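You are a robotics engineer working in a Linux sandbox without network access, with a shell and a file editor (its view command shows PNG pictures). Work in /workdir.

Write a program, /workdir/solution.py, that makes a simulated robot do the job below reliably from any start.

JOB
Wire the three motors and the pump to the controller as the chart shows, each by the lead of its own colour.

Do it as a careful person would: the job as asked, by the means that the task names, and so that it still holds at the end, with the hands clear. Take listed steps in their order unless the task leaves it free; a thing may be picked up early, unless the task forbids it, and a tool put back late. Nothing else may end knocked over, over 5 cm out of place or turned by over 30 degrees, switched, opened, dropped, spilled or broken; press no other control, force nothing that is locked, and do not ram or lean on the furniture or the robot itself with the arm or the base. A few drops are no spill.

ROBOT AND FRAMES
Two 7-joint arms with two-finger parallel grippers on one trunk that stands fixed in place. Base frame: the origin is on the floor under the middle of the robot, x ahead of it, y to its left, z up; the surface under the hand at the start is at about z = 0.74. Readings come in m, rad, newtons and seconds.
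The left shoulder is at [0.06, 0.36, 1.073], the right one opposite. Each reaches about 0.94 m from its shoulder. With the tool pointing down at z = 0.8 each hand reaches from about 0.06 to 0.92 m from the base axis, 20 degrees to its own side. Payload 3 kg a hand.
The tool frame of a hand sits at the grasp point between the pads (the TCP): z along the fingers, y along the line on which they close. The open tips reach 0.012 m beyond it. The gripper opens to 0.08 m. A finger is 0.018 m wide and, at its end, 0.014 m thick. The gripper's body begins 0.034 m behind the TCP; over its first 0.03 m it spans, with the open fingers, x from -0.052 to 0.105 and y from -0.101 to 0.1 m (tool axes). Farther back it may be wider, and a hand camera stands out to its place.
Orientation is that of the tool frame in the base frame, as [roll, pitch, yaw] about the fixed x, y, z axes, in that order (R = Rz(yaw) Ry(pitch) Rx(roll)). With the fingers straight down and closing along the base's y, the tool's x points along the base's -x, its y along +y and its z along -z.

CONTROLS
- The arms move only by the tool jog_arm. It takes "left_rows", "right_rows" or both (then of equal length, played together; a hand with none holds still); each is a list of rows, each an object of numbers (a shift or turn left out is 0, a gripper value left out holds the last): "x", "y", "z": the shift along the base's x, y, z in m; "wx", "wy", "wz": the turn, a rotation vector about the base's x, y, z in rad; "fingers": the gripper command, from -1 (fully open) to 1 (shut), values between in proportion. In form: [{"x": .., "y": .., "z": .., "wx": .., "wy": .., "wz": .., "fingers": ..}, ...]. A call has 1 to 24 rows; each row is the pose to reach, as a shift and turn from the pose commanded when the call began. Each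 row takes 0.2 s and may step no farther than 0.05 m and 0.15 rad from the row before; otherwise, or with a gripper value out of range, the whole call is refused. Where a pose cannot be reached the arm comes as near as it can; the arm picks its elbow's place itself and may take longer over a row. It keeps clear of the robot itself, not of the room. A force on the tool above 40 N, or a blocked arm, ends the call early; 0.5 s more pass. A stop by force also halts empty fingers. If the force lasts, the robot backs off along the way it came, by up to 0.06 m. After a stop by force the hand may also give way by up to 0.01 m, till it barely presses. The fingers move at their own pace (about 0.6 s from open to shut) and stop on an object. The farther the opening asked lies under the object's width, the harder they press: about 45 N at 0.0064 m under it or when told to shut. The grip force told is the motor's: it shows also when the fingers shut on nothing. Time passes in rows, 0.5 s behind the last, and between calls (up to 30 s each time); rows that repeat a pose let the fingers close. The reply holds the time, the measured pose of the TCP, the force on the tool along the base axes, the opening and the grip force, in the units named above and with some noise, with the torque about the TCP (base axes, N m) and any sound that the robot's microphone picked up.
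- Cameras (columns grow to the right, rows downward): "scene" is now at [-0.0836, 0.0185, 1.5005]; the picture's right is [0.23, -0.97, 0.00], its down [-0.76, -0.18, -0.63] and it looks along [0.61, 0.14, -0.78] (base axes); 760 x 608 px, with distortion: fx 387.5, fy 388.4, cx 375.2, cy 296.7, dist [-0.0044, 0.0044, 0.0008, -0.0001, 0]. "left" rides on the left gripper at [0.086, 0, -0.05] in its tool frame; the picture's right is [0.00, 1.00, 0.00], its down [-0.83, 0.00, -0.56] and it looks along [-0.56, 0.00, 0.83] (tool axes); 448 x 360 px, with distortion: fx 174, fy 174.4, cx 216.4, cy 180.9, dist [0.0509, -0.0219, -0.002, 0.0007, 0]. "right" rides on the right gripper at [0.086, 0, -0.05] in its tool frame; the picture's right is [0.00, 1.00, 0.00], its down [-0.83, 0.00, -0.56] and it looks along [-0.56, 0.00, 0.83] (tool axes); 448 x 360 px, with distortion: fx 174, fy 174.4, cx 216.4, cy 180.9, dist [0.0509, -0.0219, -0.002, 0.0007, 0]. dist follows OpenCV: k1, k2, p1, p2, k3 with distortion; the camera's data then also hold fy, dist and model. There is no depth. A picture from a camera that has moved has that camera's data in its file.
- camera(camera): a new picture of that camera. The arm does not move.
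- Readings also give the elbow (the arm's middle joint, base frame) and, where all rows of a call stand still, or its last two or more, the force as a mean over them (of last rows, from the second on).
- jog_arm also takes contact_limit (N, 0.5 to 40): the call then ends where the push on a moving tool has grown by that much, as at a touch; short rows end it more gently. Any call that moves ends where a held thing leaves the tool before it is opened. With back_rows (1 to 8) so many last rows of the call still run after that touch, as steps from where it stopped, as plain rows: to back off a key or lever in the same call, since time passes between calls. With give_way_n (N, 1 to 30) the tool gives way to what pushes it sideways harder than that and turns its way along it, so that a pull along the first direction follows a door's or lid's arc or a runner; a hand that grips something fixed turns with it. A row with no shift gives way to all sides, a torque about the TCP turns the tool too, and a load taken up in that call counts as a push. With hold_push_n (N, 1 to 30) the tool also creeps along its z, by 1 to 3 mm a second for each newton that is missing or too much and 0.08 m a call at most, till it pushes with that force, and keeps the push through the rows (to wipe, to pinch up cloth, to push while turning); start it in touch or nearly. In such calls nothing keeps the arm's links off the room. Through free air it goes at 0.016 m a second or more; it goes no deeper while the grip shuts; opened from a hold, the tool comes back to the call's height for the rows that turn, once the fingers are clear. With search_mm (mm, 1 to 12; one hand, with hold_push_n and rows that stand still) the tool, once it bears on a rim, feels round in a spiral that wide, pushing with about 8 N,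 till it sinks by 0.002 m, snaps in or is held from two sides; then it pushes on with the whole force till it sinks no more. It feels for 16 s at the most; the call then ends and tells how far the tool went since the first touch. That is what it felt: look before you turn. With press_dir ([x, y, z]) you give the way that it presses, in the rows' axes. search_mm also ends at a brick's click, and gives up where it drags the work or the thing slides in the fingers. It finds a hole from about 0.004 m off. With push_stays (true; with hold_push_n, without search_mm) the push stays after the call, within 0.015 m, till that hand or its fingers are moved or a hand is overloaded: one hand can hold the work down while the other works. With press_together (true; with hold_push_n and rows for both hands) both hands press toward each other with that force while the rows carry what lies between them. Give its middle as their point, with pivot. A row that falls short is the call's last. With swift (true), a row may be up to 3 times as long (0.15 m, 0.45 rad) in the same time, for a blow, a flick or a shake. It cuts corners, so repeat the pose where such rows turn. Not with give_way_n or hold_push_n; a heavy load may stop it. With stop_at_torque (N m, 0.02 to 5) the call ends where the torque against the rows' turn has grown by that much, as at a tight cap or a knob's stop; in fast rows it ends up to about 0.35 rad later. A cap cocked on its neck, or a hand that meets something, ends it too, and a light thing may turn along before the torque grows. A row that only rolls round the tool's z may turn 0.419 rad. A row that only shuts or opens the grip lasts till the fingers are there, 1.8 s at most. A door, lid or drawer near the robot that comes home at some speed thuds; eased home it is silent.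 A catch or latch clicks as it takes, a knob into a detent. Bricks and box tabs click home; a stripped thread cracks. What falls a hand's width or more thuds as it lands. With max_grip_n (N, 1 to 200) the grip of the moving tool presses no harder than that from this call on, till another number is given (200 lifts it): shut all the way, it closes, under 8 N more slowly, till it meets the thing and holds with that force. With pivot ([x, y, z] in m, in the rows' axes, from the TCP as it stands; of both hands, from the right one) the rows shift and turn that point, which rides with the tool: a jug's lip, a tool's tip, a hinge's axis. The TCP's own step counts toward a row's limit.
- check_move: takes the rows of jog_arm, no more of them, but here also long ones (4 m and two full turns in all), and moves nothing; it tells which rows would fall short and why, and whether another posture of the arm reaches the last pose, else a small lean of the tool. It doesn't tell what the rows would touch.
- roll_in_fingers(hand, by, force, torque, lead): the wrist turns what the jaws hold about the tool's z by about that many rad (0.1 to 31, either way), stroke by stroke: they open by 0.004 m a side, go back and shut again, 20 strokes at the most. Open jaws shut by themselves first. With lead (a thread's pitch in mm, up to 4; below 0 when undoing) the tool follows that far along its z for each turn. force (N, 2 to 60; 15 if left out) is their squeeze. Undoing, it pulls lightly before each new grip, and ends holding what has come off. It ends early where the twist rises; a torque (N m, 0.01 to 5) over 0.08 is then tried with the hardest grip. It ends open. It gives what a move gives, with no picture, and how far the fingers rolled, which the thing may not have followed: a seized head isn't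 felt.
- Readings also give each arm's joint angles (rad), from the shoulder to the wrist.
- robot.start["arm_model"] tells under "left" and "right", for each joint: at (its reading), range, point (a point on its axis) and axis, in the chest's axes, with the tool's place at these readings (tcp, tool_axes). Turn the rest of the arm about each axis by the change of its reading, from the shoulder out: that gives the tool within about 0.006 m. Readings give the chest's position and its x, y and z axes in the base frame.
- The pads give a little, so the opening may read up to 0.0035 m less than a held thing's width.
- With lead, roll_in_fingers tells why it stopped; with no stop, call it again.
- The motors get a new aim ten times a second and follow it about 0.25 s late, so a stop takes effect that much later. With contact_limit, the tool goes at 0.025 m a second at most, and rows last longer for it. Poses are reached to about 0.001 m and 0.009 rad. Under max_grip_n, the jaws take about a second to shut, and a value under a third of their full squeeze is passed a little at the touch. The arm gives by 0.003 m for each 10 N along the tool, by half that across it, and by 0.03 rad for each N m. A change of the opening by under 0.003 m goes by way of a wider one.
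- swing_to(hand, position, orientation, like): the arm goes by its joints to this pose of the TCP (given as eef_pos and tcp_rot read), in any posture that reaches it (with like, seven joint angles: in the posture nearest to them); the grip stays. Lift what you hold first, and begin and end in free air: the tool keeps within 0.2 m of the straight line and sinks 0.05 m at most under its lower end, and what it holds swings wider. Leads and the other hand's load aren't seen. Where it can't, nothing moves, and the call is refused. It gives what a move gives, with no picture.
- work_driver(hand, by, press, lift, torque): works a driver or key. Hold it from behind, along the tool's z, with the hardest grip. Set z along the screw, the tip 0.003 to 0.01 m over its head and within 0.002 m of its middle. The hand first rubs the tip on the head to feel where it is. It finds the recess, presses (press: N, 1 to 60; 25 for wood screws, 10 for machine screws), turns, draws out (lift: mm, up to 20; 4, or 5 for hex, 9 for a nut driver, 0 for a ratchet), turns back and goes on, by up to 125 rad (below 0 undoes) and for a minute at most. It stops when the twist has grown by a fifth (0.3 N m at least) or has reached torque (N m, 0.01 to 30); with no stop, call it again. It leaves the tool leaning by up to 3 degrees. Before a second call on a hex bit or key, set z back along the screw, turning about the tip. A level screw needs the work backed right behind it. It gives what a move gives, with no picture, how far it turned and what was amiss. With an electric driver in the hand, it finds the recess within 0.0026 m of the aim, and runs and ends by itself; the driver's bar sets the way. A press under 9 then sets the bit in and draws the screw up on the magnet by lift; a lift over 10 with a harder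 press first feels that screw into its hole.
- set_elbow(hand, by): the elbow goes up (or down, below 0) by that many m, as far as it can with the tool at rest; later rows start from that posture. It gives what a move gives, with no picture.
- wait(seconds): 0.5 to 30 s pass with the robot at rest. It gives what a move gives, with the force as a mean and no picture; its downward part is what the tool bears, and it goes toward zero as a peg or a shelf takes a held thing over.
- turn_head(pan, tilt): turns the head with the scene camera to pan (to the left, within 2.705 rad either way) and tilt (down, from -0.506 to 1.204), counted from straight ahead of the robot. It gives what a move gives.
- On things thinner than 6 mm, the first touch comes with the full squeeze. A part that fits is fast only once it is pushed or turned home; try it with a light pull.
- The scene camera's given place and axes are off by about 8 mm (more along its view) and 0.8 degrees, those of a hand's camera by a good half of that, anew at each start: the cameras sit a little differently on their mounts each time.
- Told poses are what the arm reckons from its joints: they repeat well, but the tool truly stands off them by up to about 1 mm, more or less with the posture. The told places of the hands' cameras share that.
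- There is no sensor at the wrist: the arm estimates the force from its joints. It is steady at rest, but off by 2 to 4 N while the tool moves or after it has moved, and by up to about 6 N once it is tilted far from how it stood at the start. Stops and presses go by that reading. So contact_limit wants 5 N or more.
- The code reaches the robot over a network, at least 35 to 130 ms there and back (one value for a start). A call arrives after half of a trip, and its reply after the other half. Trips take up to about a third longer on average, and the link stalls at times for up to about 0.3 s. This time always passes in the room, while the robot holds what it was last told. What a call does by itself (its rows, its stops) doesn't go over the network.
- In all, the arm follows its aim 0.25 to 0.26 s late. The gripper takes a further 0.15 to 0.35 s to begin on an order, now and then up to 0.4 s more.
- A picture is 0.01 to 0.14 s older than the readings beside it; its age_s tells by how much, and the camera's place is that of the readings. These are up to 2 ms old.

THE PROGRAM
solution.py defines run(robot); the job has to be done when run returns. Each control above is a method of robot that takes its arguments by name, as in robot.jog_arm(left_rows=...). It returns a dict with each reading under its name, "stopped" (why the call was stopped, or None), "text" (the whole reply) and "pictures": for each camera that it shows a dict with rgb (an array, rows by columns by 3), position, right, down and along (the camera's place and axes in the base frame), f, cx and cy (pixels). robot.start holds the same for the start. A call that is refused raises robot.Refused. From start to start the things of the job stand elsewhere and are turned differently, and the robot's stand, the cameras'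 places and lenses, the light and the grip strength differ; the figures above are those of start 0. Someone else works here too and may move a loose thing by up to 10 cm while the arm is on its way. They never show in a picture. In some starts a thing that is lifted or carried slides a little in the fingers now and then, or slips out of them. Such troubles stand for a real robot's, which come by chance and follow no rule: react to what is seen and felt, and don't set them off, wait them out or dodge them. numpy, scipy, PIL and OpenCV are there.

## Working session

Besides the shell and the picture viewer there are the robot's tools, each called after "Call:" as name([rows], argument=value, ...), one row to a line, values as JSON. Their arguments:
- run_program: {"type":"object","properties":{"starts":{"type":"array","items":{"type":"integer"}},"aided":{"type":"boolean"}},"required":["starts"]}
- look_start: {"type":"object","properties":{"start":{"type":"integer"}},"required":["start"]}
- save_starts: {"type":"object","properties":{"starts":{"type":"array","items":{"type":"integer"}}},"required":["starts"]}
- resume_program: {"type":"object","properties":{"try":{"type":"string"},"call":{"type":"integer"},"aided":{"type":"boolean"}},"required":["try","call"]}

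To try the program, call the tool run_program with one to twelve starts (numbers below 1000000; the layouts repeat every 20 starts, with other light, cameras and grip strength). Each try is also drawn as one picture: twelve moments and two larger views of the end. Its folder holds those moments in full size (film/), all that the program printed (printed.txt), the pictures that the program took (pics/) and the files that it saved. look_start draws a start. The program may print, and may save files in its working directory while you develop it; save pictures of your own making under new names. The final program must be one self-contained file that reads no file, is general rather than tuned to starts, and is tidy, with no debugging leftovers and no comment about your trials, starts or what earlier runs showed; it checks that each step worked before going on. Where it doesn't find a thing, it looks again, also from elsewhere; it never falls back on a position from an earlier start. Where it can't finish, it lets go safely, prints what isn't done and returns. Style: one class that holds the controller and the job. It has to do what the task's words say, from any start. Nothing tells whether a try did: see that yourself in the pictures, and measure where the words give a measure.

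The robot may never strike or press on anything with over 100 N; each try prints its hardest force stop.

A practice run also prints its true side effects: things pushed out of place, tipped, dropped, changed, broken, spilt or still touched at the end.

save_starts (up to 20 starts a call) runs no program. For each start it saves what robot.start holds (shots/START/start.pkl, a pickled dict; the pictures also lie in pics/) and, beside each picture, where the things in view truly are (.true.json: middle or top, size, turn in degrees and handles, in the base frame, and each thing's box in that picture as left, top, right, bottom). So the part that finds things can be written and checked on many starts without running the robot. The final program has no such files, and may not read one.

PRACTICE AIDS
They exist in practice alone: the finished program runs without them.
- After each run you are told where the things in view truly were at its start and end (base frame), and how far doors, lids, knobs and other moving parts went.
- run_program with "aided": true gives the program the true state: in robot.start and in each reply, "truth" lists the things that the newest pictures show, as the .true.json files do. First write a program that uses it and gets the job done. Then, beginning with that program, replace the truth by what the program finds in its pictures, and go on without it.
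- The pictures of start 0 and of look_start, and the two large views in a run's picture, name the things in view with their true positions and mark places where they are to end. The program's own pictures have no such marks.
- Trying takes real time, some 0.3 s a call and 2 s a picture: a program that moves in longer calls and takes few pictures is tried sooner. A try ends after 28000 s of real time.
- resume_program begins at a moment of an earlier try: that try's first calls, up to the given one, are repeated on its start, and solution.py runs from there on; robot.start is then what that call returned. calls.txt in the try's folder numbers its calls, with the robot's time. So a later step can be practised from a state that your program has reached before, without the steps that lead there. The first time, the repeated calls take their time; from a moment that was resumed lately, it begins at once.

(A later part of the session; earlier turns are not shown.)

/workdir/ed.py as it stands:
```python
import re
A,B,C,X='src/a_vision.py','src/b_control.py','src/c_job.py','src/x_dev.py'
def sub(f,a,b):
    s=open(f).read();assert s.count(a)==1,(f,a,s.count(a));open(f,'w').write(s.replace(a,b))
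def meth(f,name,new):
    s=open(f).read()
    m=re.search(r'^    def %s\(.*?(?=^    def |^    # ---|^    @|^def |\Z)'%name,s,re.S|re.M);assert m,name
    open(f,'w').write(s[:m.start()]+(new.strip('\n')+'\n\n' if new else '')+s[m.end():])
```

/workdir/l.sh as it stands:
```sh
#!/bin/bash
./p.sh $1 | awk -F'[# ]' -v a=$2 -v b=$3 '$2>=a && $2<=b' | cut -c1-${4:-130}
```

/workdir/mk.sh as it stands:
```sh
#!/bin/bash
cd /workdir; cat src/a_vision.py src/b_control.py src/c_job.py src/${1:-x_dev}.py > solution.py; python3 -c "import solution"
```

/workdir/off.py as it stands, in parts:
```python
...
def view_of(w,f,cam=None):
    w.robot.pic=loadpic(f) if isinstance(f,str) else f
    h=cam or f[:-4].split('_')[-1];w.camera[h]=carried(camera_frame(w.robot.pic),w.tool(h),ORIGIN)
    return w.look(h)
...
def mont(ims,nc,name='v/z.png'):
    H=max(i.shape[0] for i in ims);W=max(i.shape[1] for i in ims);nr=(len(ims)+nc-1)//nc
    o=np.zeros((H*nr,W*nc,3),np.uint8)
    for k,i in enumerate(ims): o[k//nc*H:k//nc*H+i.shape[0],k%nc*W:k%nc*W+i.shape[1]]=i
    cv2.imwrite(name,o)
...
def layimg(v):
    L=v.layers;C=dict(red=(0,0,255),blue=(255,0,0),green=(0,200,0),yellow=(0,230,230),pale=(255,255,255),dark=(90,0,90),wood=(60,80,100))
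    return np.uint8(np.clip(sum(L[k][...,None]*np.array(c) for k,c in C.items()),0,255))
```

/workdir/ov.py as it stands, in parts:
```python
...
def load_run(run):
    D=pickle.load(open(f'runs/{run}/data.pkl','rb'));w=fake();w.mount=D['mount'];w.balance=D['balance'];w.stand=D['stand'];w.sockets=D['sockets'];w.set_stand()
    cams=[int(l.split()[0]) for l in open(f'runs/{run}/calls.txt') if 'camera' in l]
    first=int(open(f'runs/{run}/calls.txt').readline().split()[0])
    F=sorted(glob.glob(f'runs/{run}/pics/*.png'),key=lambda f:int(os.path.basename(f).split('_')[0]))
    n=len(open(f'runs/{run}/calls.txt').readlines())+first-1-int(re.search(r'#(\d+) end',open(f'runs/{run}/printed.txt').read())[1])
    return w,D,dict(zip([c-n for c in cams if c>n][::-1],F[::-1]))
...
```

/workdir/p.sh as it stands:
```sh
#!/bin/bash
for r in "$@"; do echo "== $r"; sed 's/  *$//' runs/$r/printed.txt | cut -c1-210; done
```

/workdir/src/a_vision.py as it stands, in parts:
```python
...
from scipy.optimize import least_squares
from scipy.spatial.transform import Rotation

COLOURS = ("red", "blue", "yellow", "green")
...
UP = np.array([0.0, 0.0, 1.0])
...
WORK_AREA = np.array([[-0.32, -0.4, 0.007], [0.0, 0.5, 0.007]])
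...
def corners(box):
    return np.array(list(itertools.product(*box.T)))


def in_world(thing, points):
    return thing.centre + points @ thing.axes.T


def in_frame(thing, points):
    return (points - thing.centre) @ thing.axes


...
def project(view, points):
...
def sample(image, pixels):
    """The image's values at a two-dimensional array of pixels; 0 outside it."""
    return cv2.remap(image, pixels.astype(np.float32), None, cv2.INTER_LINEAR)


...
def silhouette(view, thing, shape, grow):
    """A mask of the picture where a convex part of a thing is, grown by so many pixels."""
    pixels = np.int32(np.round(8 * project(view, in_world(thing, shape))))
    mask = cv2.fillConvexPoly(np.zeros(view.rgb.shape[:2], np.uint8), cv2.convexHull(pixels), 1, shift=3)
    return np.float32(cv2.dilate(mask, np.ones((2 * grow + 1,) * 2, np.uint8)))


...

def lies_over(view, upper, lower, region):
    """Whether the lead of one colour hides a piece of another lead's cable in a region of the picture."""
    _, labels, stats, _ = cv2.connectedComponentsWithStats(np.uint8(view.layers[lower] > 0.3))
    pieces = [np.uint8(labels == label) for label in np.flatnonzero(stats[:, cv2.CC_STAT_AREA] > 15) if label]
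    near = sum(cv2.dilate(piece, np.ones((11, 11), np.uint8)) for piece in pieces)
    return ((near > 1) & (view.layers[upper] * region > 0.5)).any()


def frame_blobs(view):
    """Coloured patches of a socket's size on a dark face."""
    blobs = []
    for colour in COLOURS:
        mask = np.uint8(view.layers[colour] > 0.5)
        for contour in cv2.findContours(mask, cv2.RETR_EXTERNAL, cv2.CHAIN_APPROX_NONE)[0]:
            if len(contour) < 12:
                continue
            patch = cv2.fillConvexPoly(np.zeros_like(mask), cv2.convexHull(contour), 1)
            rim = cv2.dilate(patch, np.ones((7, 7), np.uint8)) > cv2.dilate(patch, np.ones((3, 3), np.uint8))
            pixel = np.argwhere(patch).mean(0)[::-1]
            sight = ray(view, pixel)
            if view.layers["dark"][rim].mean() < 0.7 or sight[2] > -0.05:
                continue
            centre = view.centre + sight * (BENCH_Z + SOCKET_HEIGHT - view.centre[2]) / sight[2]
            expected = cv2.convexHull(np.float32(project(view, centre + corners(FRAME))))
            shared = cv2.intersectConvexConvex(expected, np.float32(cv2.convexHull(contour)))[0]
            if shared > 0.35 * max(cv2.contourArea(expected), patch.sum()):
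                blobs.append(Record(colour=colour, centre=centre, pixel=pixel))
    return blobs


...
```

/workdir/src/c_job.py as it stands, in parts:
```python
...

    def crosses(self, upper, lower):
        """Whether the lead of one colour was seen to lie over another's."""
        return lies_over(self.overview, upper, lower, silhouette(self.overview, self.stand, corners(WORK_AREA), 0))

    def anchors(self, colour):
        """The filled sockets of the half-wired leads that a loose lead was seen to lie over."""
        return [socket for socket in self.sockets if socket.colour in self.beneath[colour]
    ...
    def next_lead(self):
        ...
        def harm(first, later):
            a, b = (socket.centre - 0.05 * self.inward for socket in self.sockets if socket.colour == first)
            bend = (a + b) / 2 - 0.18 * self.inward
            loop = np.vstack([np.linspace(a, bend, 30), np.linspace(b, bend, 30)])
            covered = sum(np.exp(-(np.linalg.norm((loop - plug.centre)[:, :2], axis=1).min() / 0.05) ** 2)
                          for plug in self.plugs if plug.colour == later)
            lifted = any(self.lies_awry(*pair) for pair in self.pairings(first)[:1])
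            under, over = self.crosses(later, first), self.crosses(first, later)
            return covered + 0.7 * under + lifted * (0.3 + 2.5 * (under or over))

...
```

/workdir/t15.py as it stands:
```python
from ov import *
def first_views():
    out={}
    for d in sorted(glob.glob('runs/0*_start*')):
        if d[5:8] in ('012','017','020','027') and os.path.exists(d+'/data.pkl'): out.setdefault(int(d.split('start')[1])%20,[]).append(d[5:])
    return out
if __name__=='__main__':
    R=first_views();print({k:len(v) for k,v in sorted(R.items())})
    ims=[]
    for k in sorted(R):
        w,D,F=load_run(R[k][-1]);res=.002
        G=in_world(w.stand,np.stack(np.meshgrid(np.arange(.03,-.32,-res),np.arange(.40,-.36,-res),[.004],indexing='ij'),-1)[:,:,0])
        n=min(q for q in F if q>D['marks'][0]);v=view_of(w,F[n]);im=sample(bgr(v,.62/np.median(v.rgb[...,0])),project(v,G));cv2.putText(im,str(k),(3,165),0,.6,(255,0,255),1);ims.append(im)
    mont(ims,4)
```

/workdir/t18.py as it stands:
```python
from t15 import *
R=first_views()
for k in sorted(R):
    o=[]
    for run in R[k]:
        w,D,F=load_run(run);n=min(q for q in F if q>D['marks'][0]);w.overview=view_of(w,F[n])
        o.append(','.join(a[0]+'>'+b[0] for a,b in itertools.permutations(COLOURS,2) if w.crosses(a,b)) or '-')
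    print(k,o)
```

```bash
cd /workdir && for s in 135 108 100 110; do ./l.sh 029_start$s 0 2000 130 | grep -v -E "SWING| S "; done; python3 ov.py 029_start135 029_start108 029_start100 029_start110
```

```text
== 029_start135
#51 stand [0.68  0.109 0.739] -0.04 L-R [ 0.4 -1.9  1.7]
#61  grasp r L t0 ti0.18 c0.0 (161,11) 17.3
#72   push [0.1 0.6 0.2] f0.79[-1.5 -0.1 0.8 -0] T[-2.1 1.0 0.6 0] q -0.5 0.8
#86    ~ touch  (122,122,26)
#87  grasp y L t90 ti-0.55 fl10 op31 c3.0 (122,121) 22.7
#88  lay (149,67)
#101  grasp y L t0 ti0.18 c0.0 (144,79) 17.3
#102  lay (134,28)
#119  grasp y R t180 ti-0.30 c1.1 (129,42) 17.3
#121  layout (190,-26) UNHOOK
#129    ~ touch ['heard: pop'] (231,-287,557)
#140   push [0.0 0.0 0.2] f0.89[0.6 0.1 0.1 3] T[0.4 -0.0 0.8 0] q 0.3 -0.9
#164 I . y1.09 . . . . . r0.01 latched 1
#169  grasp y L t0 ti0.18 op23 c0.0 (17,289) FAILED 0.0
#191  grasp r L t90 ti0.00 fl11 op38 c3.5 (220,-96) 22.7
#193  lay (230,-50)
#212  grasp r L t180 s0.30 ti-0.30 c2.9 (247,-26) 17.3
#214  layout (170,38) UNHOOK
#219    ~ touch  (204,304,557)
#234   push [0.2 0.5 -0.9] f0.94[3.6 0.1 0.6 3] T[2.3 0.5 1.1 1] q 0.1 -0.3
#273  grasp r L t0 ti0.18 c0.0 (166,126) 17.3
#283   push [-1.2 1.0 1.0] f0.78[-2.3 -0.0 1.7 -2] T[-1.6 0.6 1.0 0] q 0.0 -0.2
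#310    ~ None ['SHORT row 1 (row 1: joint 6 at its end (1 is at the shoulder); short by 0.008 m and 0.0 rad)'] (128,179,32)
#312  grasp y L t90 ti-0.55 fl10 op38 c2.8 (129,178) FAILED -1.0
#330  grasp y L t0 ti0.05 fl5 c3.6 (128,174) 17.3
#334   UNSOUND f0.45 SNAG[-1.4 0.2 0.9 0] T[-0.3 0.7 0.9 0] (128,174,72)
#334  lay (176,180)
#343    ~ None ['heard: pop'] (110,-0,180)
#356    ~ None ['heard: pop, pop'] (321,470,272)
#358 end
== 029_start108
#57 stand [0.63  0.11  0.739] -0.06 L-R [-0.3 -0.3 -0.8]
#73  grasp r L t0 ti0.18 c0.0 (183,48) 17.3
#84   push [-0.3 0.2 0.3] f0.72[-0.3 -0.1 -0.4 -0] T[-0.3 -0.4 0.8 0] q -0.5 0.8
#97  grasp y L t90 ti0.00 fl11 op38 c2.0 (74,110) 22.8
#98  lay (136,96)
#119  grasp y R t180 s0.30 ti-0.30 c2.8 (132,102) 17.3
#121  layout (170,14) UNHOOK
#141   push [0.5 -1.0 0.1] f0.87[3.0 -0.2 0.5 2] T[2.6 -0.1 1.0 0] q 0.1 -0.8
#157  grasp y R t0 ti0.18 c0.0 (182,10) 17.3
#166   push [-0.5 -0.0 0.9] f0.58[-1.7 -0.1 1.1 0] T[-1.6 0.5 1.4 0] q -0.2 0.1
#189  grasp r L t0 ti0.18 c0.0 (265,97) 17.3
#200   push [-0.2 0.1 0.9] f0.77[-0.8 0.0 -0.3 -0] T[0.6 0.4 0.9 0] q -2.2 -1.3
#209 end
== 029_start100
#48 stand [0.679 0.109 0.74 ] -0.21 L-R [ 0.8 -1.4  1.2]
#60  grasp g R t0 ti0.18 c0.0 (180,-0) 17.3
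#68   push [3.2 -1.2 -0.8] f0.77[1.6 -0.1 -1.2 -2] T[0.6 0.5 0.6 -2] q -0.1 0.0
#85  grasp g R t0 ti0.18 c0.0 (214,21) 17.3
#96   push [1.6 -0.9 0.6] f0.62[-0.5 -0.4 -1.4 -0] T[-1.1 0.5 -0.5 0] q -0.1 0.0
#108  grasp r R t90 ti0.00 fl11 op38 c2.0 (215,133) 23.0
#109  lay (176,110)
#125  grasp r L t0 ti0.18 c0.0 (176,115) 17.5
#135   push [0.9 0.6 -0.2] f0.72[1.3 -0.4 2.1 -1] T[1.9 1.4 1.8 0] q -0.8 1.1
#146  grasp y L t90 ti0.00 fl11 op38 c2.0 (77,51) 23.0
#147  lay (122,37)
#169  grasp y R t180 ti-0.30 c1.0 (125,47) 17.3
#173  layout (190,54) UNHOOK
#195   push [0.6 0.4 -2.2] f0.84[0.1 0.0 -2.3 -1] T[2.3 0.8 -0.2 -3] q 0.1 -0.5
#219  grasp y L t0 ti0.18 c0.0 (181,27) 17.5
#226   push [1.1 0.8 -0.8] f0.54[0.3 -0.1 -0.1 4] T[-0.4 0.7 0.8 0] q 0.2 -0.5
#259  grasp r L t0 ti0.18 c0.0 (266,79) 13.5
#260  lay (165,38)
#275  grasp r L t0 ti0.18 c0.0 (154,39) 17.5
#284   push [-0.2 0.3 0.9] f0.76[-1.1 -0.2 1.0 -0] T[-1.0 0.6 0.4 0] q 0.1 -0.3
#292 end
== 029_start110
#58 stand [0.78  0.009 0.74 ] 0.06 L-R [-0.6  0.8 -0.6]
#70  grasp r L t0 ti0.18 op28 c0.5 (181,61) 17.4
#77   push [2.7 1.0 -0.7] f0.73[-0.1 -0.3 -0.8 -1] T[-0.1 0.1 -0.1 0] q -0.4 0.5
#90  grasp y R t180 ti-0.30 op28 c1.5 (116,-3) 17.4
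#93  layout (170,14) UNHOOK
#115   push [1.6 0.6 0.6] f0.88[0.8 -0.1 0.6 2] T[0.2 0.7 0.0 -1] q 0.1 -0.4
#152  grasp y L t0 ti0.18 c0.0 (224,-18) 17.4
#162   push [1.2 -0.1 0.2] f0.64[1.4 -0.2 -1.3 -3] T[-0.1 -0.1 0.2 0] q -0.2 0.2
#192  PULL red
#192  PULL False (150,-90)
#192  UNPLUG red
#195  grasp r L t0 ti0.18 op23 c0.0 (19,290) 17.4
#196    ~ None ['heard: pop'] (33,290,54)
#198  layout (190,230)
#217   push [-0.4 0.1 0.5] f0.80[1.0 -0.2 -0.6 -1] T[2.0 0.4 -0.4 0] q -0.3 0.2
#229 I . y1.20 . . r1.16 y1.21 . . latched 3
#243  grasp r L t0 ti0.18 c0.0 (220,173) 17.4
#250   push [3.4 1.1 0.2] f0.74[0.9 -0.2 -0.7 -1] T[0.1 -0.3 0.2 0] q 0.1 -0.1
#256 end
32
```

View /workdir/v/z.png

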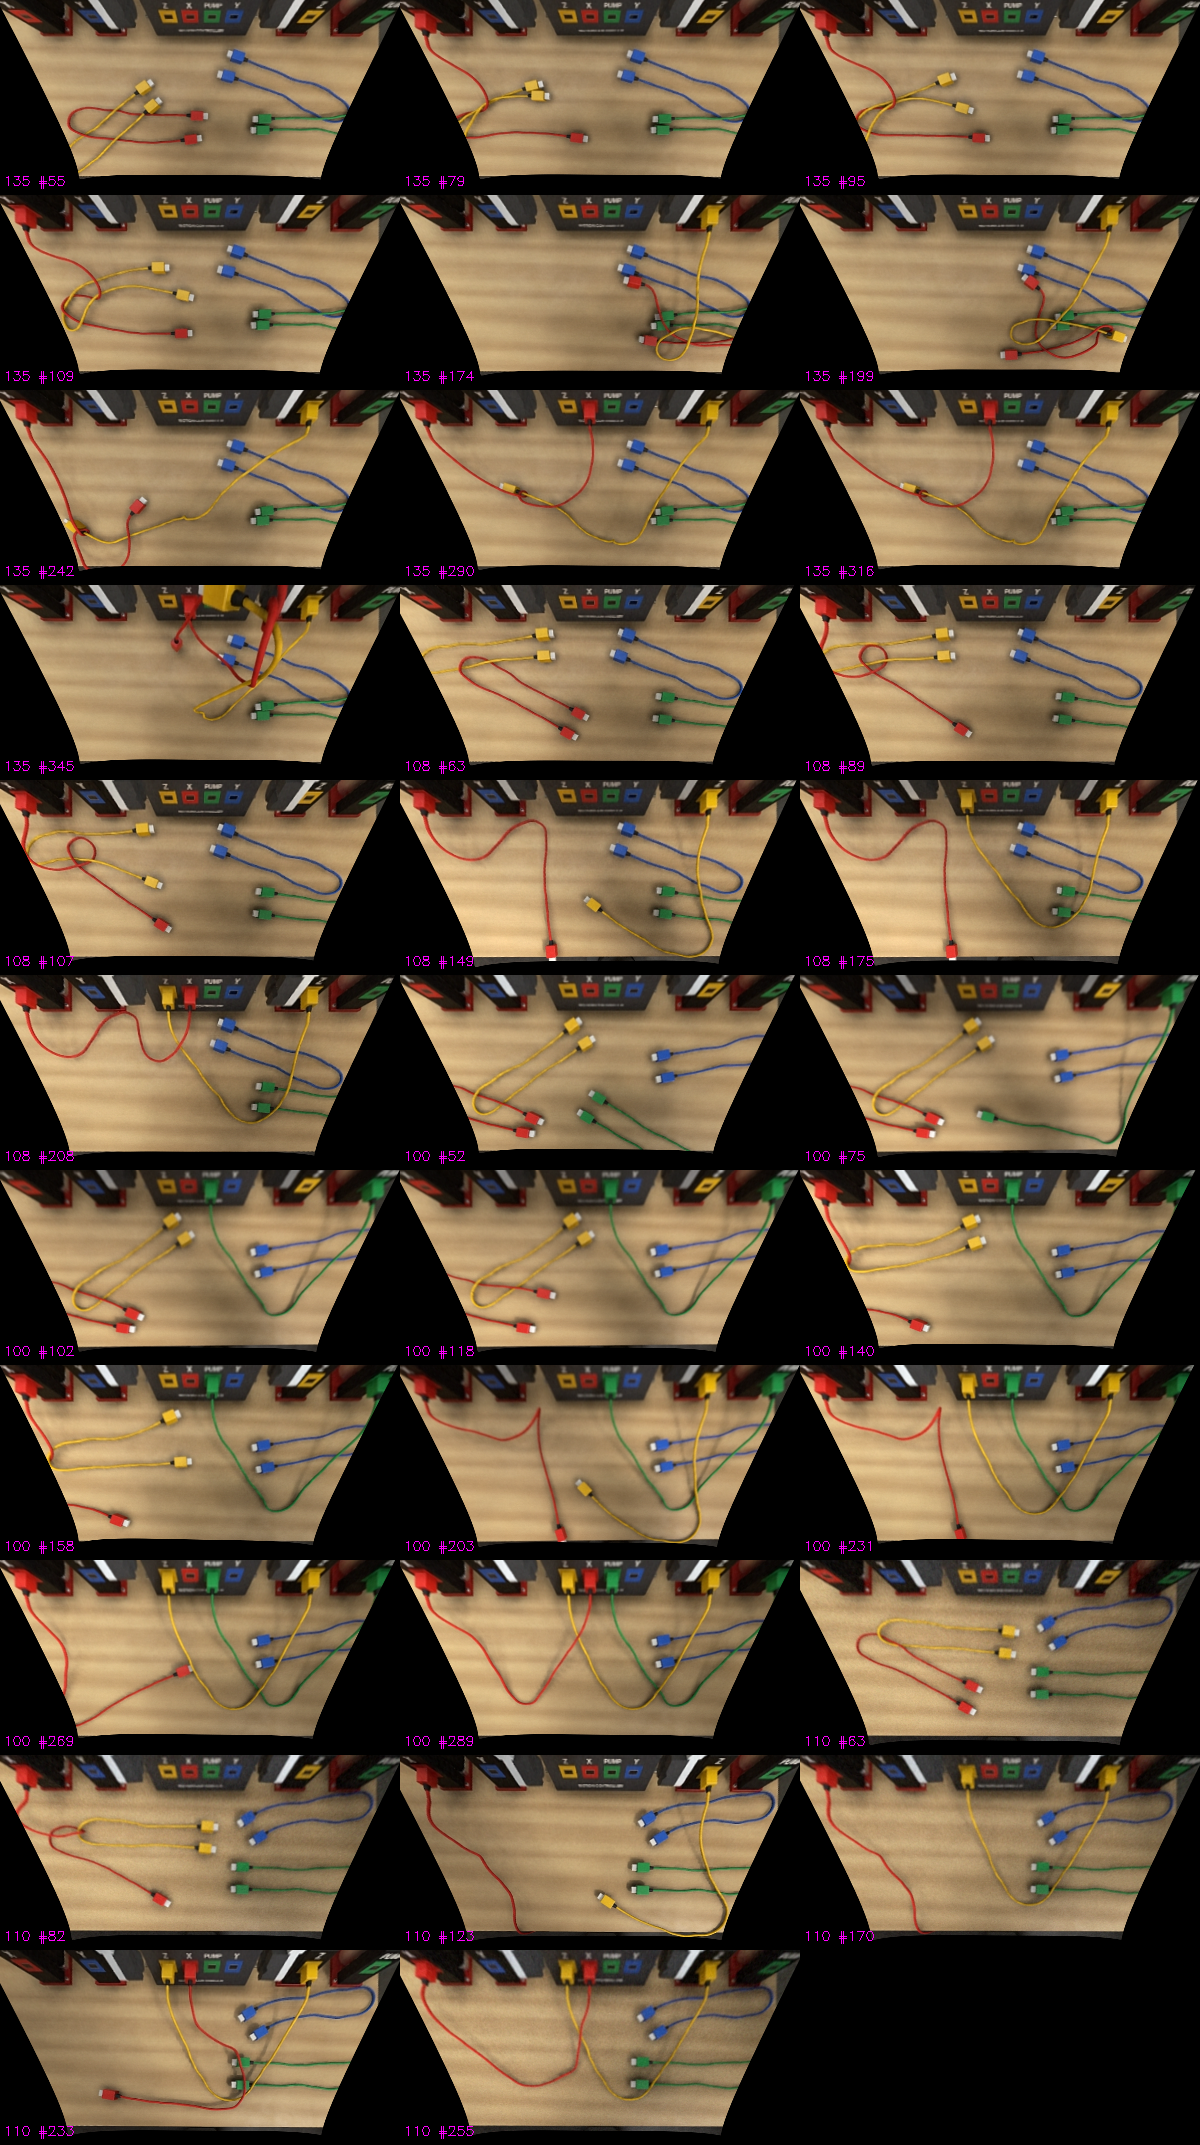

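```bash
cd /workdir && ls runs/029_start135/film | tail -4; python3 - <<'EOF'
from ov import *
w,D,F=load_run('029_start135')
ims=[cv2.imread(F[n]) for n in sorted(F) if 322<=n<=347]
print([n for n in sorted(F) if 322<=n<=347])
fs=sorted(glob.glob('runs/029_start135/film/*'))[-2:]
ims+=[cv2.resize(cv2.imread(f),(448,360),interpolation=cv2.INTER_AREA) for f in fs]
mont(ims,3)
EOF
```

```text
08_402s.png
09_471s.png
10_558s.png
11_645s.png
[324, 327, 334, 345]
```

View /workdir/v/z.png

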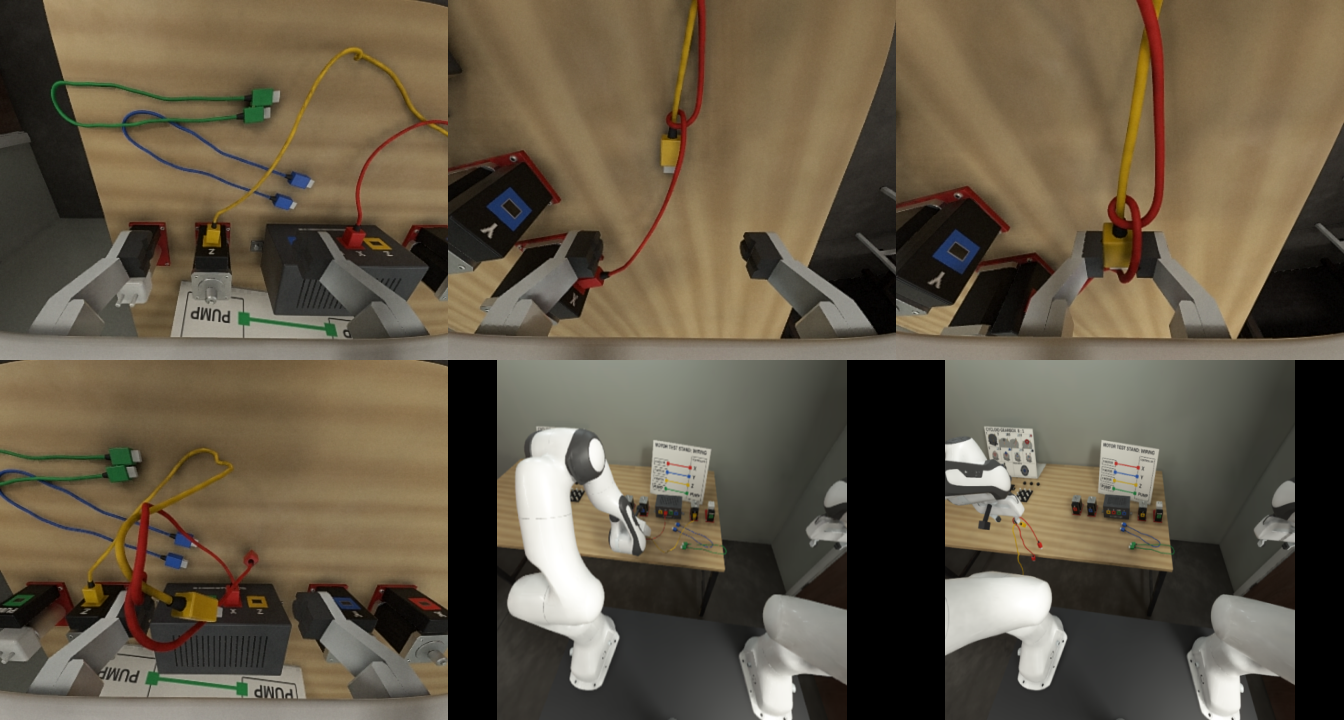

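```bash
cd /workdir && python3 - <<'EOF'
from ed import *
sub(A,'''def lies_over(view, upper, lower, region):
    """Whether the lead of one colour hides a piece of another lead's cable in a region of the picture."""''','''def count_crossings(view, upper, lower, region):
    """How often the lead of one colour hides a piece of another lead's cable in a region of the picture."""''')
sub(A,'''    return ((near > 1) & (view.layers[upper] * region > 0.5)).any()''','''    hidden = np.uint8((near > 1) & (view.layers[upper] * region > 0.5))
    return cv2.connectedComponents(cv2.dilate(hidden, np.ones((5, 5), np.uint8)))[0] - 1''')
meth(C,'crosses','''
    def crosses(self, upper, lower):
        """How often the lead of one colour was seen to pass over another."""
        region = silhouette(self.overview, self.stand, corners(WORK_AREA), 0)
        return count_crossings(self.overview, upper, lower, region)
''')
sub(C,"return covered + 0.7 * under + lifted * (0.3 + 2.5 * (under or over))","return covered + (2.0 if over else 0.4) * under + lifted * (2.8 if under or over else 0.3)")
EOF
sed -i "s/a\[0\]+'>'+b\[0\] for/a[0]+'>'+b[0]+str(w.crosses(a,b)) for/" t18.py; python3 t18.py | grep '>'; ./mk.sh x_exp
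```

```text
0 ['r>y1,y>r1', 'r>y1,y>r1', 'r>y1,y>r1', 'r>y1,y>r1']
4 ['y>g1', '-']
7 ['r>y2', 'r>y2', 'r>y2']
8 ['r>y1,y>r1', 'r>y1,y>r1', 'r>y1,y>r1', 'r>y1,y>r1']
10 ['y>r1', 'y>r1']
11 ['y>g1,g>b2', 'g>b2']
12 ['-', 'g>b1', 'g>b1']
15 ['r>y2,y>r3,g>b1', 'r>y2,y>r1,g>b1', 'r>y2,y>r3,g>b1', 'r>y2,y>r1,g>b1']
```

Call:
run_program(starts=[135,115,155], aided=true)

```text
start 135: the program ran to its end; ended at 595 s after 366 calls; force stops 0; side effects: none; picture: runs/030_start135/film.png
truly, at the start (base frame, m): red lead middle [0.5, 0.264, 0.743]; red plug middle [0.472, 0.129, 0.747], turned -173.0 degrees; red plug middle [0.519, 0.118, 0.747], turned 178.0 degrees; blue lead middle [0.566, -0.084, 0.742]; blue plug middle [0.596, 0.057, 0.747], turned -15.0 degrees; blue plug middle [0.635, 0.038, 0.747], turned -18.0 degrees; yellow lead middle [0.466, 0.324, 0.744]; yellow plug middle [0.537, 0.205, 0.749], turned -139.0 degrees; yellow plug middle [0.574, 0.223, 0.747], turned -144.0 degrees; green lead middle [0.501, -0.153, 0.743]; green plug middle [0.491, -0.01, 0.747], turned 1.0 degrees; green plug middle [0.513, -0.013, 0.747], turned 2.0 degrees
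truly, at the end (base frame, m): red lead middle [0.59, 0.266, 0.772]; red plug middle [0.668, 0.4, 0.785], turned 90.0 degrees; red plug middle [0.549, 0.288, 0.751], turned -65.0 degrees; blue lead middle [0.567, -0.084, 0.742]; blue plug middle [0.6, 0.057, 0.747], turned -18.0 degrees; blue plug middle [0.635, 0.038, 0.747], turned -18.0 degrees; yellow lead middle [0.566, 0.107, 0.769]; yellow plug middle [0.665, -0.067, 0.786], turned -99.0 degrees; yellow plug middle [0.668, 0.164, 0.785], turned -92.0 degrees; green lead middle [0.496, -0.155, 0.743]; green plug middle [0.473, -0.011, 0.747], turned 7.0 degrees; green plug middle [0.493, -0.018, 0.747], turned 5.0 degrees

start 115: the program ran to its end; ended at 315 s after 192 calls; force stops 0; side effects: none; picture: runs/030_start115/film.png
truly, at the start (base frame, m): red lead middle [0.5, 0.264, 0.743]; red plug middle [0.472, 0.129, 0.747], turned -173.0 degrees; red plug middle [0.519, 0.118, 0.747], turned 178.0 degrees; blue lead middle [0.566, -0.084, 0.742]; blue plug middle [0.596, 0.057, 0.747], turned -15.0 degrees; blue plug middle [0.635, 0.038, 0.747], turned -18.0 degrees; yellow lead middle [0.466, 0.324, 0.744]; yellow plug middle [0.537, 0.205, 0.749], turned -139.0 degrees; yellow plug middle [0.574, 0.223, 0.747], turned -144.0 degrees; green lead middle [0.501, -0.153, 0.743]; green plug middle [0.491, -0.01, 0.747], turned 1.0 degrees; green plug middle [0.513, -0.013, 0.747], turned 2.0 degrees
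truly, at the end (base frame, m): red lead middle [0.574, 0.25, 0.764]; red plug middle [0.668, 0.128, 0.785], turned -90.0 degrees; red plug middle [0.667, 0.399, 0.786], turned -88.0 degrees; blue lead middle [0.566, -0.084, 0.742]; blue plug middle [0.596, 0.057, 0.747], turned -15.0 degrees; blue plug middle [0.635, 0.038, 0.747], turned -18.0 degrees; yellow lead middle [0.54, 0.037, 0.758]; yellow plug middle [0.668, -0.07, 0.785], turned -90.0 degrees; yellow plug middle [0.668, 0.164, 0.786], turned -90.0 degrees; green lead middle [0.501, -0.151, 0.743]; green plug middle [0.494, -0.007, 0.747], turned 2.0 degrees; green plug middle [0.513, -0.013, 0.747], turned 2.0 degrees

start 155: the program ran to its end; ended at 583 s after 383 calls; force stops 0; side effects: none; picture: runs/030_start155/film.png
truly, at the start (base frame, m): red lead middle [0.5, 0.264, 0.743]; red plug middle [0.472, 0.129, 0.747], turned -173.0 degrees; red plug middle [0.519, 0.118, 0.747], turned 178.0 degrees; blue lead middle [0.566, -0.084, 0.742]; blue plug middle [0.596, 0.057, 0.747], turned -15.0 degrees; blue plug middle [0.635, 0.038, 0.747], turned -18.0 degrees; yellow lead middle [0.466, 0.324, 0.744]; yellow plug middle [0.537, 0.205, 0.749], turned -139.0 degrees; yellow plug middle [0.574, 0.223, 0.747], turned -144.0 degrees; green lead middle [0.501, -0.153, 0.743]; green plug middle [0.491, -0.01, 0.747], turned 1.0 degrees; green plug middle [0.513, -0.013, 0.747], turned 2.0 degrees; wiring chart middle [0.947, 0.058, 0.873], turned -100.0 degrees
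truly, at the end (base frame, m): red lead middle [0.487, 0.284, 0.755]; red plug middle [0.363, 0.278, 0.637], turned 46.0 degrees; red plug middle [0.665, 0.396, 0.786], turned -78.0 degrees; blue lead middle [0.566, -0.084, 0.742]; blue plug middle [0.596, 0.057, 0.747], turned -15.0 degrees; blue plug middle [0.635, 0.038, 0.747], turned -18.0 degrees; yellow lead middle [0.487, 0.052, 0.75]; yellow plug middle [0.668, -0.07, 0.785], turned -90.0 degrees; yellow plug middle [0.447, 0.279, 0.747], turned 1.0 degrees; green lead middle [0.5, -0.135, 0.744]; green plug middle [0.512, 0.014, 0.747], turned -9.0 degrees; green plug middle [0.528, -0.005, 0.747], turned -2.0 degrees
```

```bash
cd /workdir && for s in 135 115 155; do ./l.sh 030_start$s 0 2000 70 | grep -v -E "SWING| S "; done; python3 ov.py 030_start135 030_start115 030_start155
```

```text
== 030_start135
#56 stand [0.68 0.11 0.74] 0.0 L-R [ 0.4 -1.9  1.1]
#66  grasp r L t0 ti0.18 c0.0 (161,11) 17.3
#73   push [-0.1 -0.3 0.3] f0.75[-1.3 -0.0 0.8 0] T[-1.8 0.1 0.2 0] q 
#85  grasp y L t90 s0.18 ti-0.30 fl10 op38 c3.2 (122,121) 22.7
#86  lay (149,67)
#105  grasp y L t0 ti0.18 c0.0 (144,80) 17.3
#106  lay (134,28)
#130  grasp y R t180 ti-0.30 c1.1 (131,41) 17.3
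#134  layout (150,-26) UNHOOK
#140    ~ None ['heard: pop'] (195,-374,557)
#154   push [-0.8 -0.2 -1.0] f0.88[-0.4 0.1 -1.5 2] T[0.1 -0.4 0.3 0] 
#176 I . y1.10 . . . . . r0.00 latched 1
#182  grasp y L t0 ti0.18 op23 c0.0 (17,290) FAILED 0.0
#214    ~ touch  (152,-158,29)
#217  grasp r L t-90 ti0.30 fl10 op38 c3.0 (153,-158) FAILED -1.0
#249  grasp r L t90 s0.70 ti0.00 fl4 op52 c5.1 (151,-155) 13.7
#287  grasp r L t0 ti0.05 fl5 c8.5 (156,-144) 13.3
#290  layout (170,18) UNHOOK
#298    ~ touch  (210,322,556)
#306  lay (102,250)
#313  NOLIFT 0
#319  grasp y L t0 ti0.18 c0.0 (159,80) 17.3
#326   push [-0.2 0.2 1.1] f0.71[-1.3 -0.0 0.1 -1] T[-1.7 0.7 -0.8 0] 
#341  grasp r L t0 ti0.18 c0.0 (110,249) 17.3
#345  NOLIFT 0
#354   push [-0.1 -0.1 0.2] f0.82[-1.0 -0.0 0.6 -1] T[-1.6 1.3 -0.6 -1
#366 end
== 030_start115
#54 stand [0.679 0.11  0.74 ] 0.14 L-R [-0.  -0.4 -1.1]
#67  grasp r L t0 ti0.18 c0.0 (161,13) 17.3
#76   push [3.3 0.7 -1.4] f0.66[0.5 0.0 -1.1 -0] T[-0.3 -0.3 0.4 -1] q
#91  grasp y L t90 ti-0.30 fl10 op38 c2.3 (123,122) 22.9
#92  lay (230,110)
#109    ~ touch  (218,121,18)
#110  grasp y R t180 s-0.30 ti-0.30 op28 c4.5 (218,121) 17.3
#113  layout (150,54) UNHOOK
#138   push [-0.8 -0.3 -0.3] f0.92[-1.7 -0.4 -2.8 -6] T[-0.4 -0.3 -2.2
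#152  grasp y L t0 ti0.18 c0.0 (217,-11) 17.4
#161   push [0.5 0.2 0.2] f0.71[-0.1 0.2 -0.9 -1] T[-0.8 0.3 0.6 0] q 
#172  grasp r L t0 ti0.18 c0.0 (152,105) 17.3
#185   push [-0.0 -0.1 0.0] f0.73[-1.0 0.1 -1.1 -2] T[-0.6 -0.4 -0.4 -
#192 end
== 030_start155
#64 stand [0.679 0.11  0.74 ] 0.28 L-R [-1.5  1.  -1.4]
#74  grasp r L t0 ti0.18 c0.0 (161,14) 17.3
#86   push [2.4 0.3 0.5] f0.64[-1.6 -0.2 0.4 3] T[-0.3 0.3 0.2 1] q -0
#101  grasp y L t90 ti-0.30 fl10 op38 c2.3 (123,117) 22.7
#104  lay (136,67)
#118  grasp y L t0 ti0.18 c0.0 (131,78) 17.3
#120  lay (135,28)
#141  grasp y R t180 s0.17 ti-0.30 c2.1 (119,52) 17.3
#143  layout (150,-26) UNHOOK
#148    ~ touch  (198,-282,557)
#160   push [-0.6 0.2 0.7] f0.87[1.7 0.0 -0.1 2] T[1.7 0.6 0.7 -1] q -
#177  grasp y R t0 ti0.18 fl5 c2.5 (122,75) 17.3
#181   UNSOUND f0.50 SNAG[-2.4 -0.1 2.0 -11] T[-2.5 0.3 1.8 -9] (144,1
#181  lay (174,91)
#226  grasp y L t0 ti0.05 fl5 c2.3 (178,106) 17.3
#228   UNSOUND f0.63 SNAG[5.8 0.0 -5.7 -4] T[2.5 -0.4 -2.0 -2] (180,17
#228  lay (216,121)
#257  grasp y L t0 ti0.18 c0.0 (212,131) 17.3
#259   UNSOUND f0.53 SNAG[-0.6 0.3 -0.5 2] T[-0.6 -0.1 0.0 2] (212,131
#259  lay (123,120)
#271 I . y1.18 . . . . . r1.19 latched 2
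#304  grasp y L t0 s0.17 ti0.30 c1.2 (134,117) 17.6
#307   UNSOUND f0.47 SNAG[9.3 0.1 0.6 12] T[0.3 -0.6 1.6 1] (114,184,8
#307  lay (177,134)
#350  grasp y L t0 ti0.18 c0.0 (177,134) 17.3
#352   UNSOUND f0.53 SNAG[1.0 0.1 -1.0 1] T[0.3 0.3 0.3 1] (172,204,85
#352  lay (229,164)
#383 end
26
```

View /workdir/v/z.png

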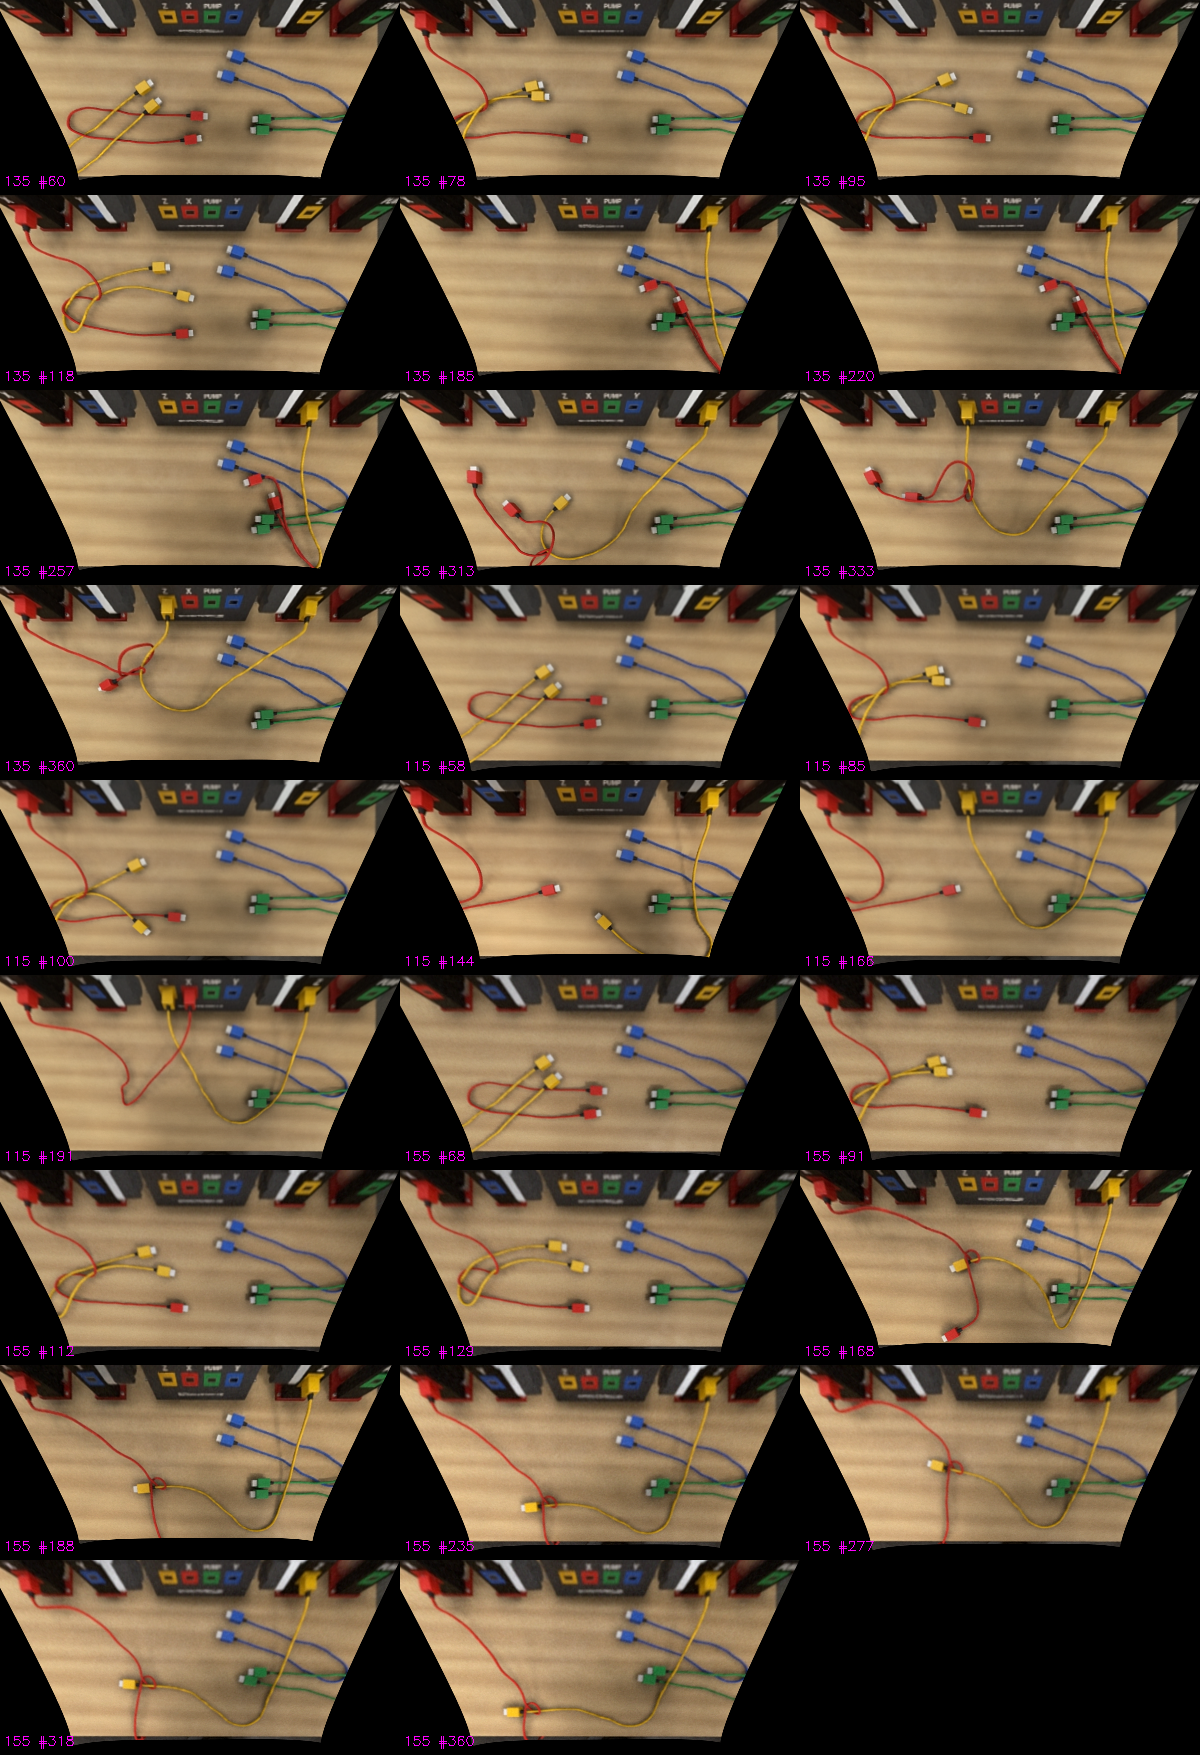

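```bash
cd /workdir && python3 - <<'EOF'
from ed import *
s=open(A).read();i=s.index('def count_crossings');j=s.index('def frame_blobs')
s=s[:i]+'''def find_crossings(view, grid):
    """The places on a millimetre grid where one lead's cable hides a piece of another's."""
    pixels = project(view, grid - 0.004 * UP)
    plans = {colour: sample(view.layers[colour], pixels) for colour in COLOURS}
    crossings = []
    for lower in COLOURS:
        contours = cv2.findContours(np.uint8(plans[lower] > 0.4), cv2.RETR_EXTERNAL, cv2.CHAIN_APPROX_NONE)[0]
        for one, other in itertools.combinations([contour[:, 0] for contour in contours if len(contour) > 30], 2):
            gaps = cdist(one, other)
            i, j = np.unravel_index(gaps.argmin(), gaps.shape)
            between = np.linspace(one[i], other[j], 11)[None, 3:-3]
            crossings += [Record(upper=upper, lower=lower, centre=sample(grid, between)[0].mean(0))
                          for upper in COLOURS if gaps[i, j] < 35 and sample(plans[upper], between).mean() > 0.5]
    return crossings


'''+s[j:]
s=s.replace("from scipy.spatial.transform","from scipy.spatial.distance import cdist\nfrom scipy.spatial.transform")
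open(A,'w').write(s)
EOF
cat > t18.py <<'EOF'
from t15 import *
R=first_views()
for d in glob.glob('runs/029_*')+glob.glob('runs/030_*'): R[int(d.split('start')[1])%20].append(d[5:])
for k in sorted(R):
    for run in R[k]:
        w,D,F=load_run(run);n=min(q for q in F if q>D['marks'][0]);v=view_of(w,F[n])
        o=' '.join('%s>%s(%.0f,%.0f)'%(c.upper[0],c.lower[0],*(in_frame(w.stand,c.centre)[:2]*[-1e3,1e3])) for c in find_crossings(v,w.grid))
        if o: print(k,run,o)
EOF
python3 t18.py
```

```text
0 012_start0 y>r(170,256) r>y(188,202)
0 020_start80 y>r(169,253) r>y(188,200)
0 027_start100 y>r(167,253) r>y(186,200)
0 027_start120 y>r(168,250) r>y(186,197)
0 029_start100 y>r(168,250) r>y(186,197)
2 020_start62 b>b(88,-111)
4 017_start44 y>y(40,199)
6 012_start6 b>b(67,-254) b>b(70,-230)
7 012_start7 r>y(133,215) r>y(158,272)
7 020_start67 y>r(179,180) g>b(156,-157) r>y(134,214) r>y(160,272)
8 017_start48 y>r(81,223) r>y(95,281)
8 020_start68 y>r(81,223) r>y(95,280)
8 020_start88 y>r(81,222) r>y(95,280)
8 027_start108 y>r(81,225) r>y(95,284)
8 029_start108 y>r(82,224) r>y(96,282)
10 017_start50 y>r(80,242)
10 027_start110 y>r(78,241)
10 029_start110 y>r(79,243)
11 020_start71 g>b(153,-168)
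11 027_start111 g>b(152,-170) g>b(145,-266)
15 020_start75 r>r(158,108) y>r(152,171) y>r(210,169) g>b(162,-244) r>y(201,232)
15 027_start115 y>r(150,175) y>r(208,173) r>y(198,235)
15 027_start135 y>r(158,117) y>r(150,173) y>r(208,172) b>b(123,-270) g>b(167,-242) r>y(199,236)
15 027_start155 y>r(148,174) y>r(206,173) r>y(197,236)
15 029_start135 y>r(157,115) y>r(151,172) y>r(208,170) g>b(166,-244) r>y(199,234)
15 030_start135 r>r(159,109) y>r(150,172) y>r(209,171) g>b(166,-244) r>y(200,234)
15 030_start155 y>r(151,173) y>r(208,171) r>y(199,234)
15 030_start115 y>r(149,173) y>r(207,170) g>b(167,-250) r>y(198,233)
```

```bash
cd /workdir && python3 - <<'EOF'
from t15 import *
ims=[]
for run,(g,l) in (('027_start107',(.15,.24)),('027_start110',(.09,.22)),('017_start50',(.09,.22)),('020_start67',(.16,.22))):
    w,D,F=load_run(run);n=min(q for q in F if q>D['marks'][0]);v=view_of(w,F[n]);res=.0004
    G=in_world(w.stand,np.stack(np.meshgrid(np.arange(-g+.04,-g-.04,-res),np.arange(l+.06,l-.06,-res),[.003],indexing='ij'),-1)[:,:,0])
    ims+=[sample(bgr(v),project(v,G)),sample(layimg(v),project(v,G))]
mont(ims,4)
EOF
```

```text
(no output)
```

View /workdir/v/z.png

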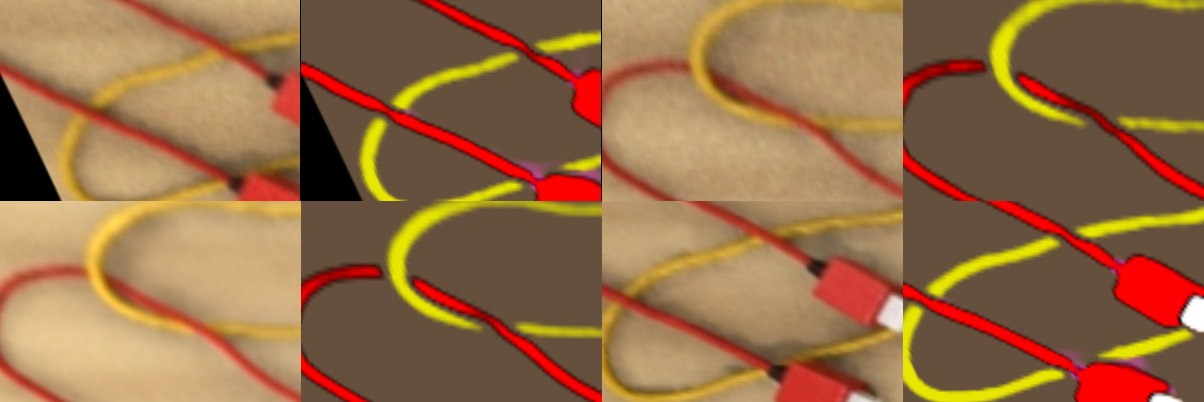

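```bash
cd /workdir && python3 - <<'EOF'
from ed import *
sub(A,'''            between = np.linspace(one[i], other[j], 11)[None, 3:-3]
            crossings += [Record(upper=upper, lower=lower, centre=sample(grid, between)[0].mean(0))
                          for upper in COLOURS if gaps[i, j] < 35 and sample(plans[upper], between).mean() > 0.5]''',
'''            between = np.linspace(one[i], other[j], 25)[None, 5:-5]
            crossings += [Record(upper=upper, lower=lower, centre=sample(grid, between)[0].mean(0)) for upper in COLOURS
                          if upper != lower and gaps[i, j] < 25 and sample(plans[upper], between).max() > 0.45]''')
EOF
python3 t18.py
```

```text
0 012_start0 y>r(170,256) r>y(188,202)
0 020_start80 y>r(169,253) r>y(188,200)
0 027_start100 y>r(167,253) r>y(186,200)
0 027_start120 y>r(168,250) r>y(186,197)
0 029_start100 y>r(168,250) r>y(186,197)
7 012_start7 y>r(176,184) r>y(133,215) r>y(158,272) r>y(184,209)
7 020_start67 y>r(179,180) r>y(134,214) r>y(160,272) r>y(186,208)
7 027_start107 y>r(173,180) r>y(131,209) r>y(155,265) r>y(181,204)
8 017_start48 y>r(81,223) r>y(95,281)
8 020_start68 y>r(81,223) r>y(95,280)
8 020_start88 y>r(82,222) r>y(95,280)
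8 027_start108 y>r(82,225) r>y(95,283)
8 029_start108 y>r(82,224) r>y(96,282)
10 017_start50 y>r(81,242) r>y(100,201)
10 027_start110 y>r(79,241) r>y(98,201)
10 029_start110 y>r(79,243) r>y(99,203)
11 027_start111 g>b(146,-265)
15 020_start75 y>r(152,171) y>r(210,169) g>b(154,-293) g>b(162,-244) r>y(201,232)
15 027_start115 y>r(150,175) y>r(208,173) r>y(198,235)
15 027_start135 y>r(158,117) y>r(150,173) y>r(208,172) g>b(167,-242) r>y(199,236)
15 027_start155 y>r(148,174) y>r(206,173) r>y(197,236)
15 029_start135 y>r(157,116) y>r(151,172) y>r(208,170) g>b(157,-292) g>b(166,-244) r>y(199,234)
15 030_start135 y>r(150,172) y>r(209,171) g>b(157,-291) g>b(166,-244) r>y(200,234)
15 030_start155 y>r(151,173) y>r(208,171) r>y(199,234)
15 030_start115 y>r(150,173) y>r(207,170) r>y(198,233)
```

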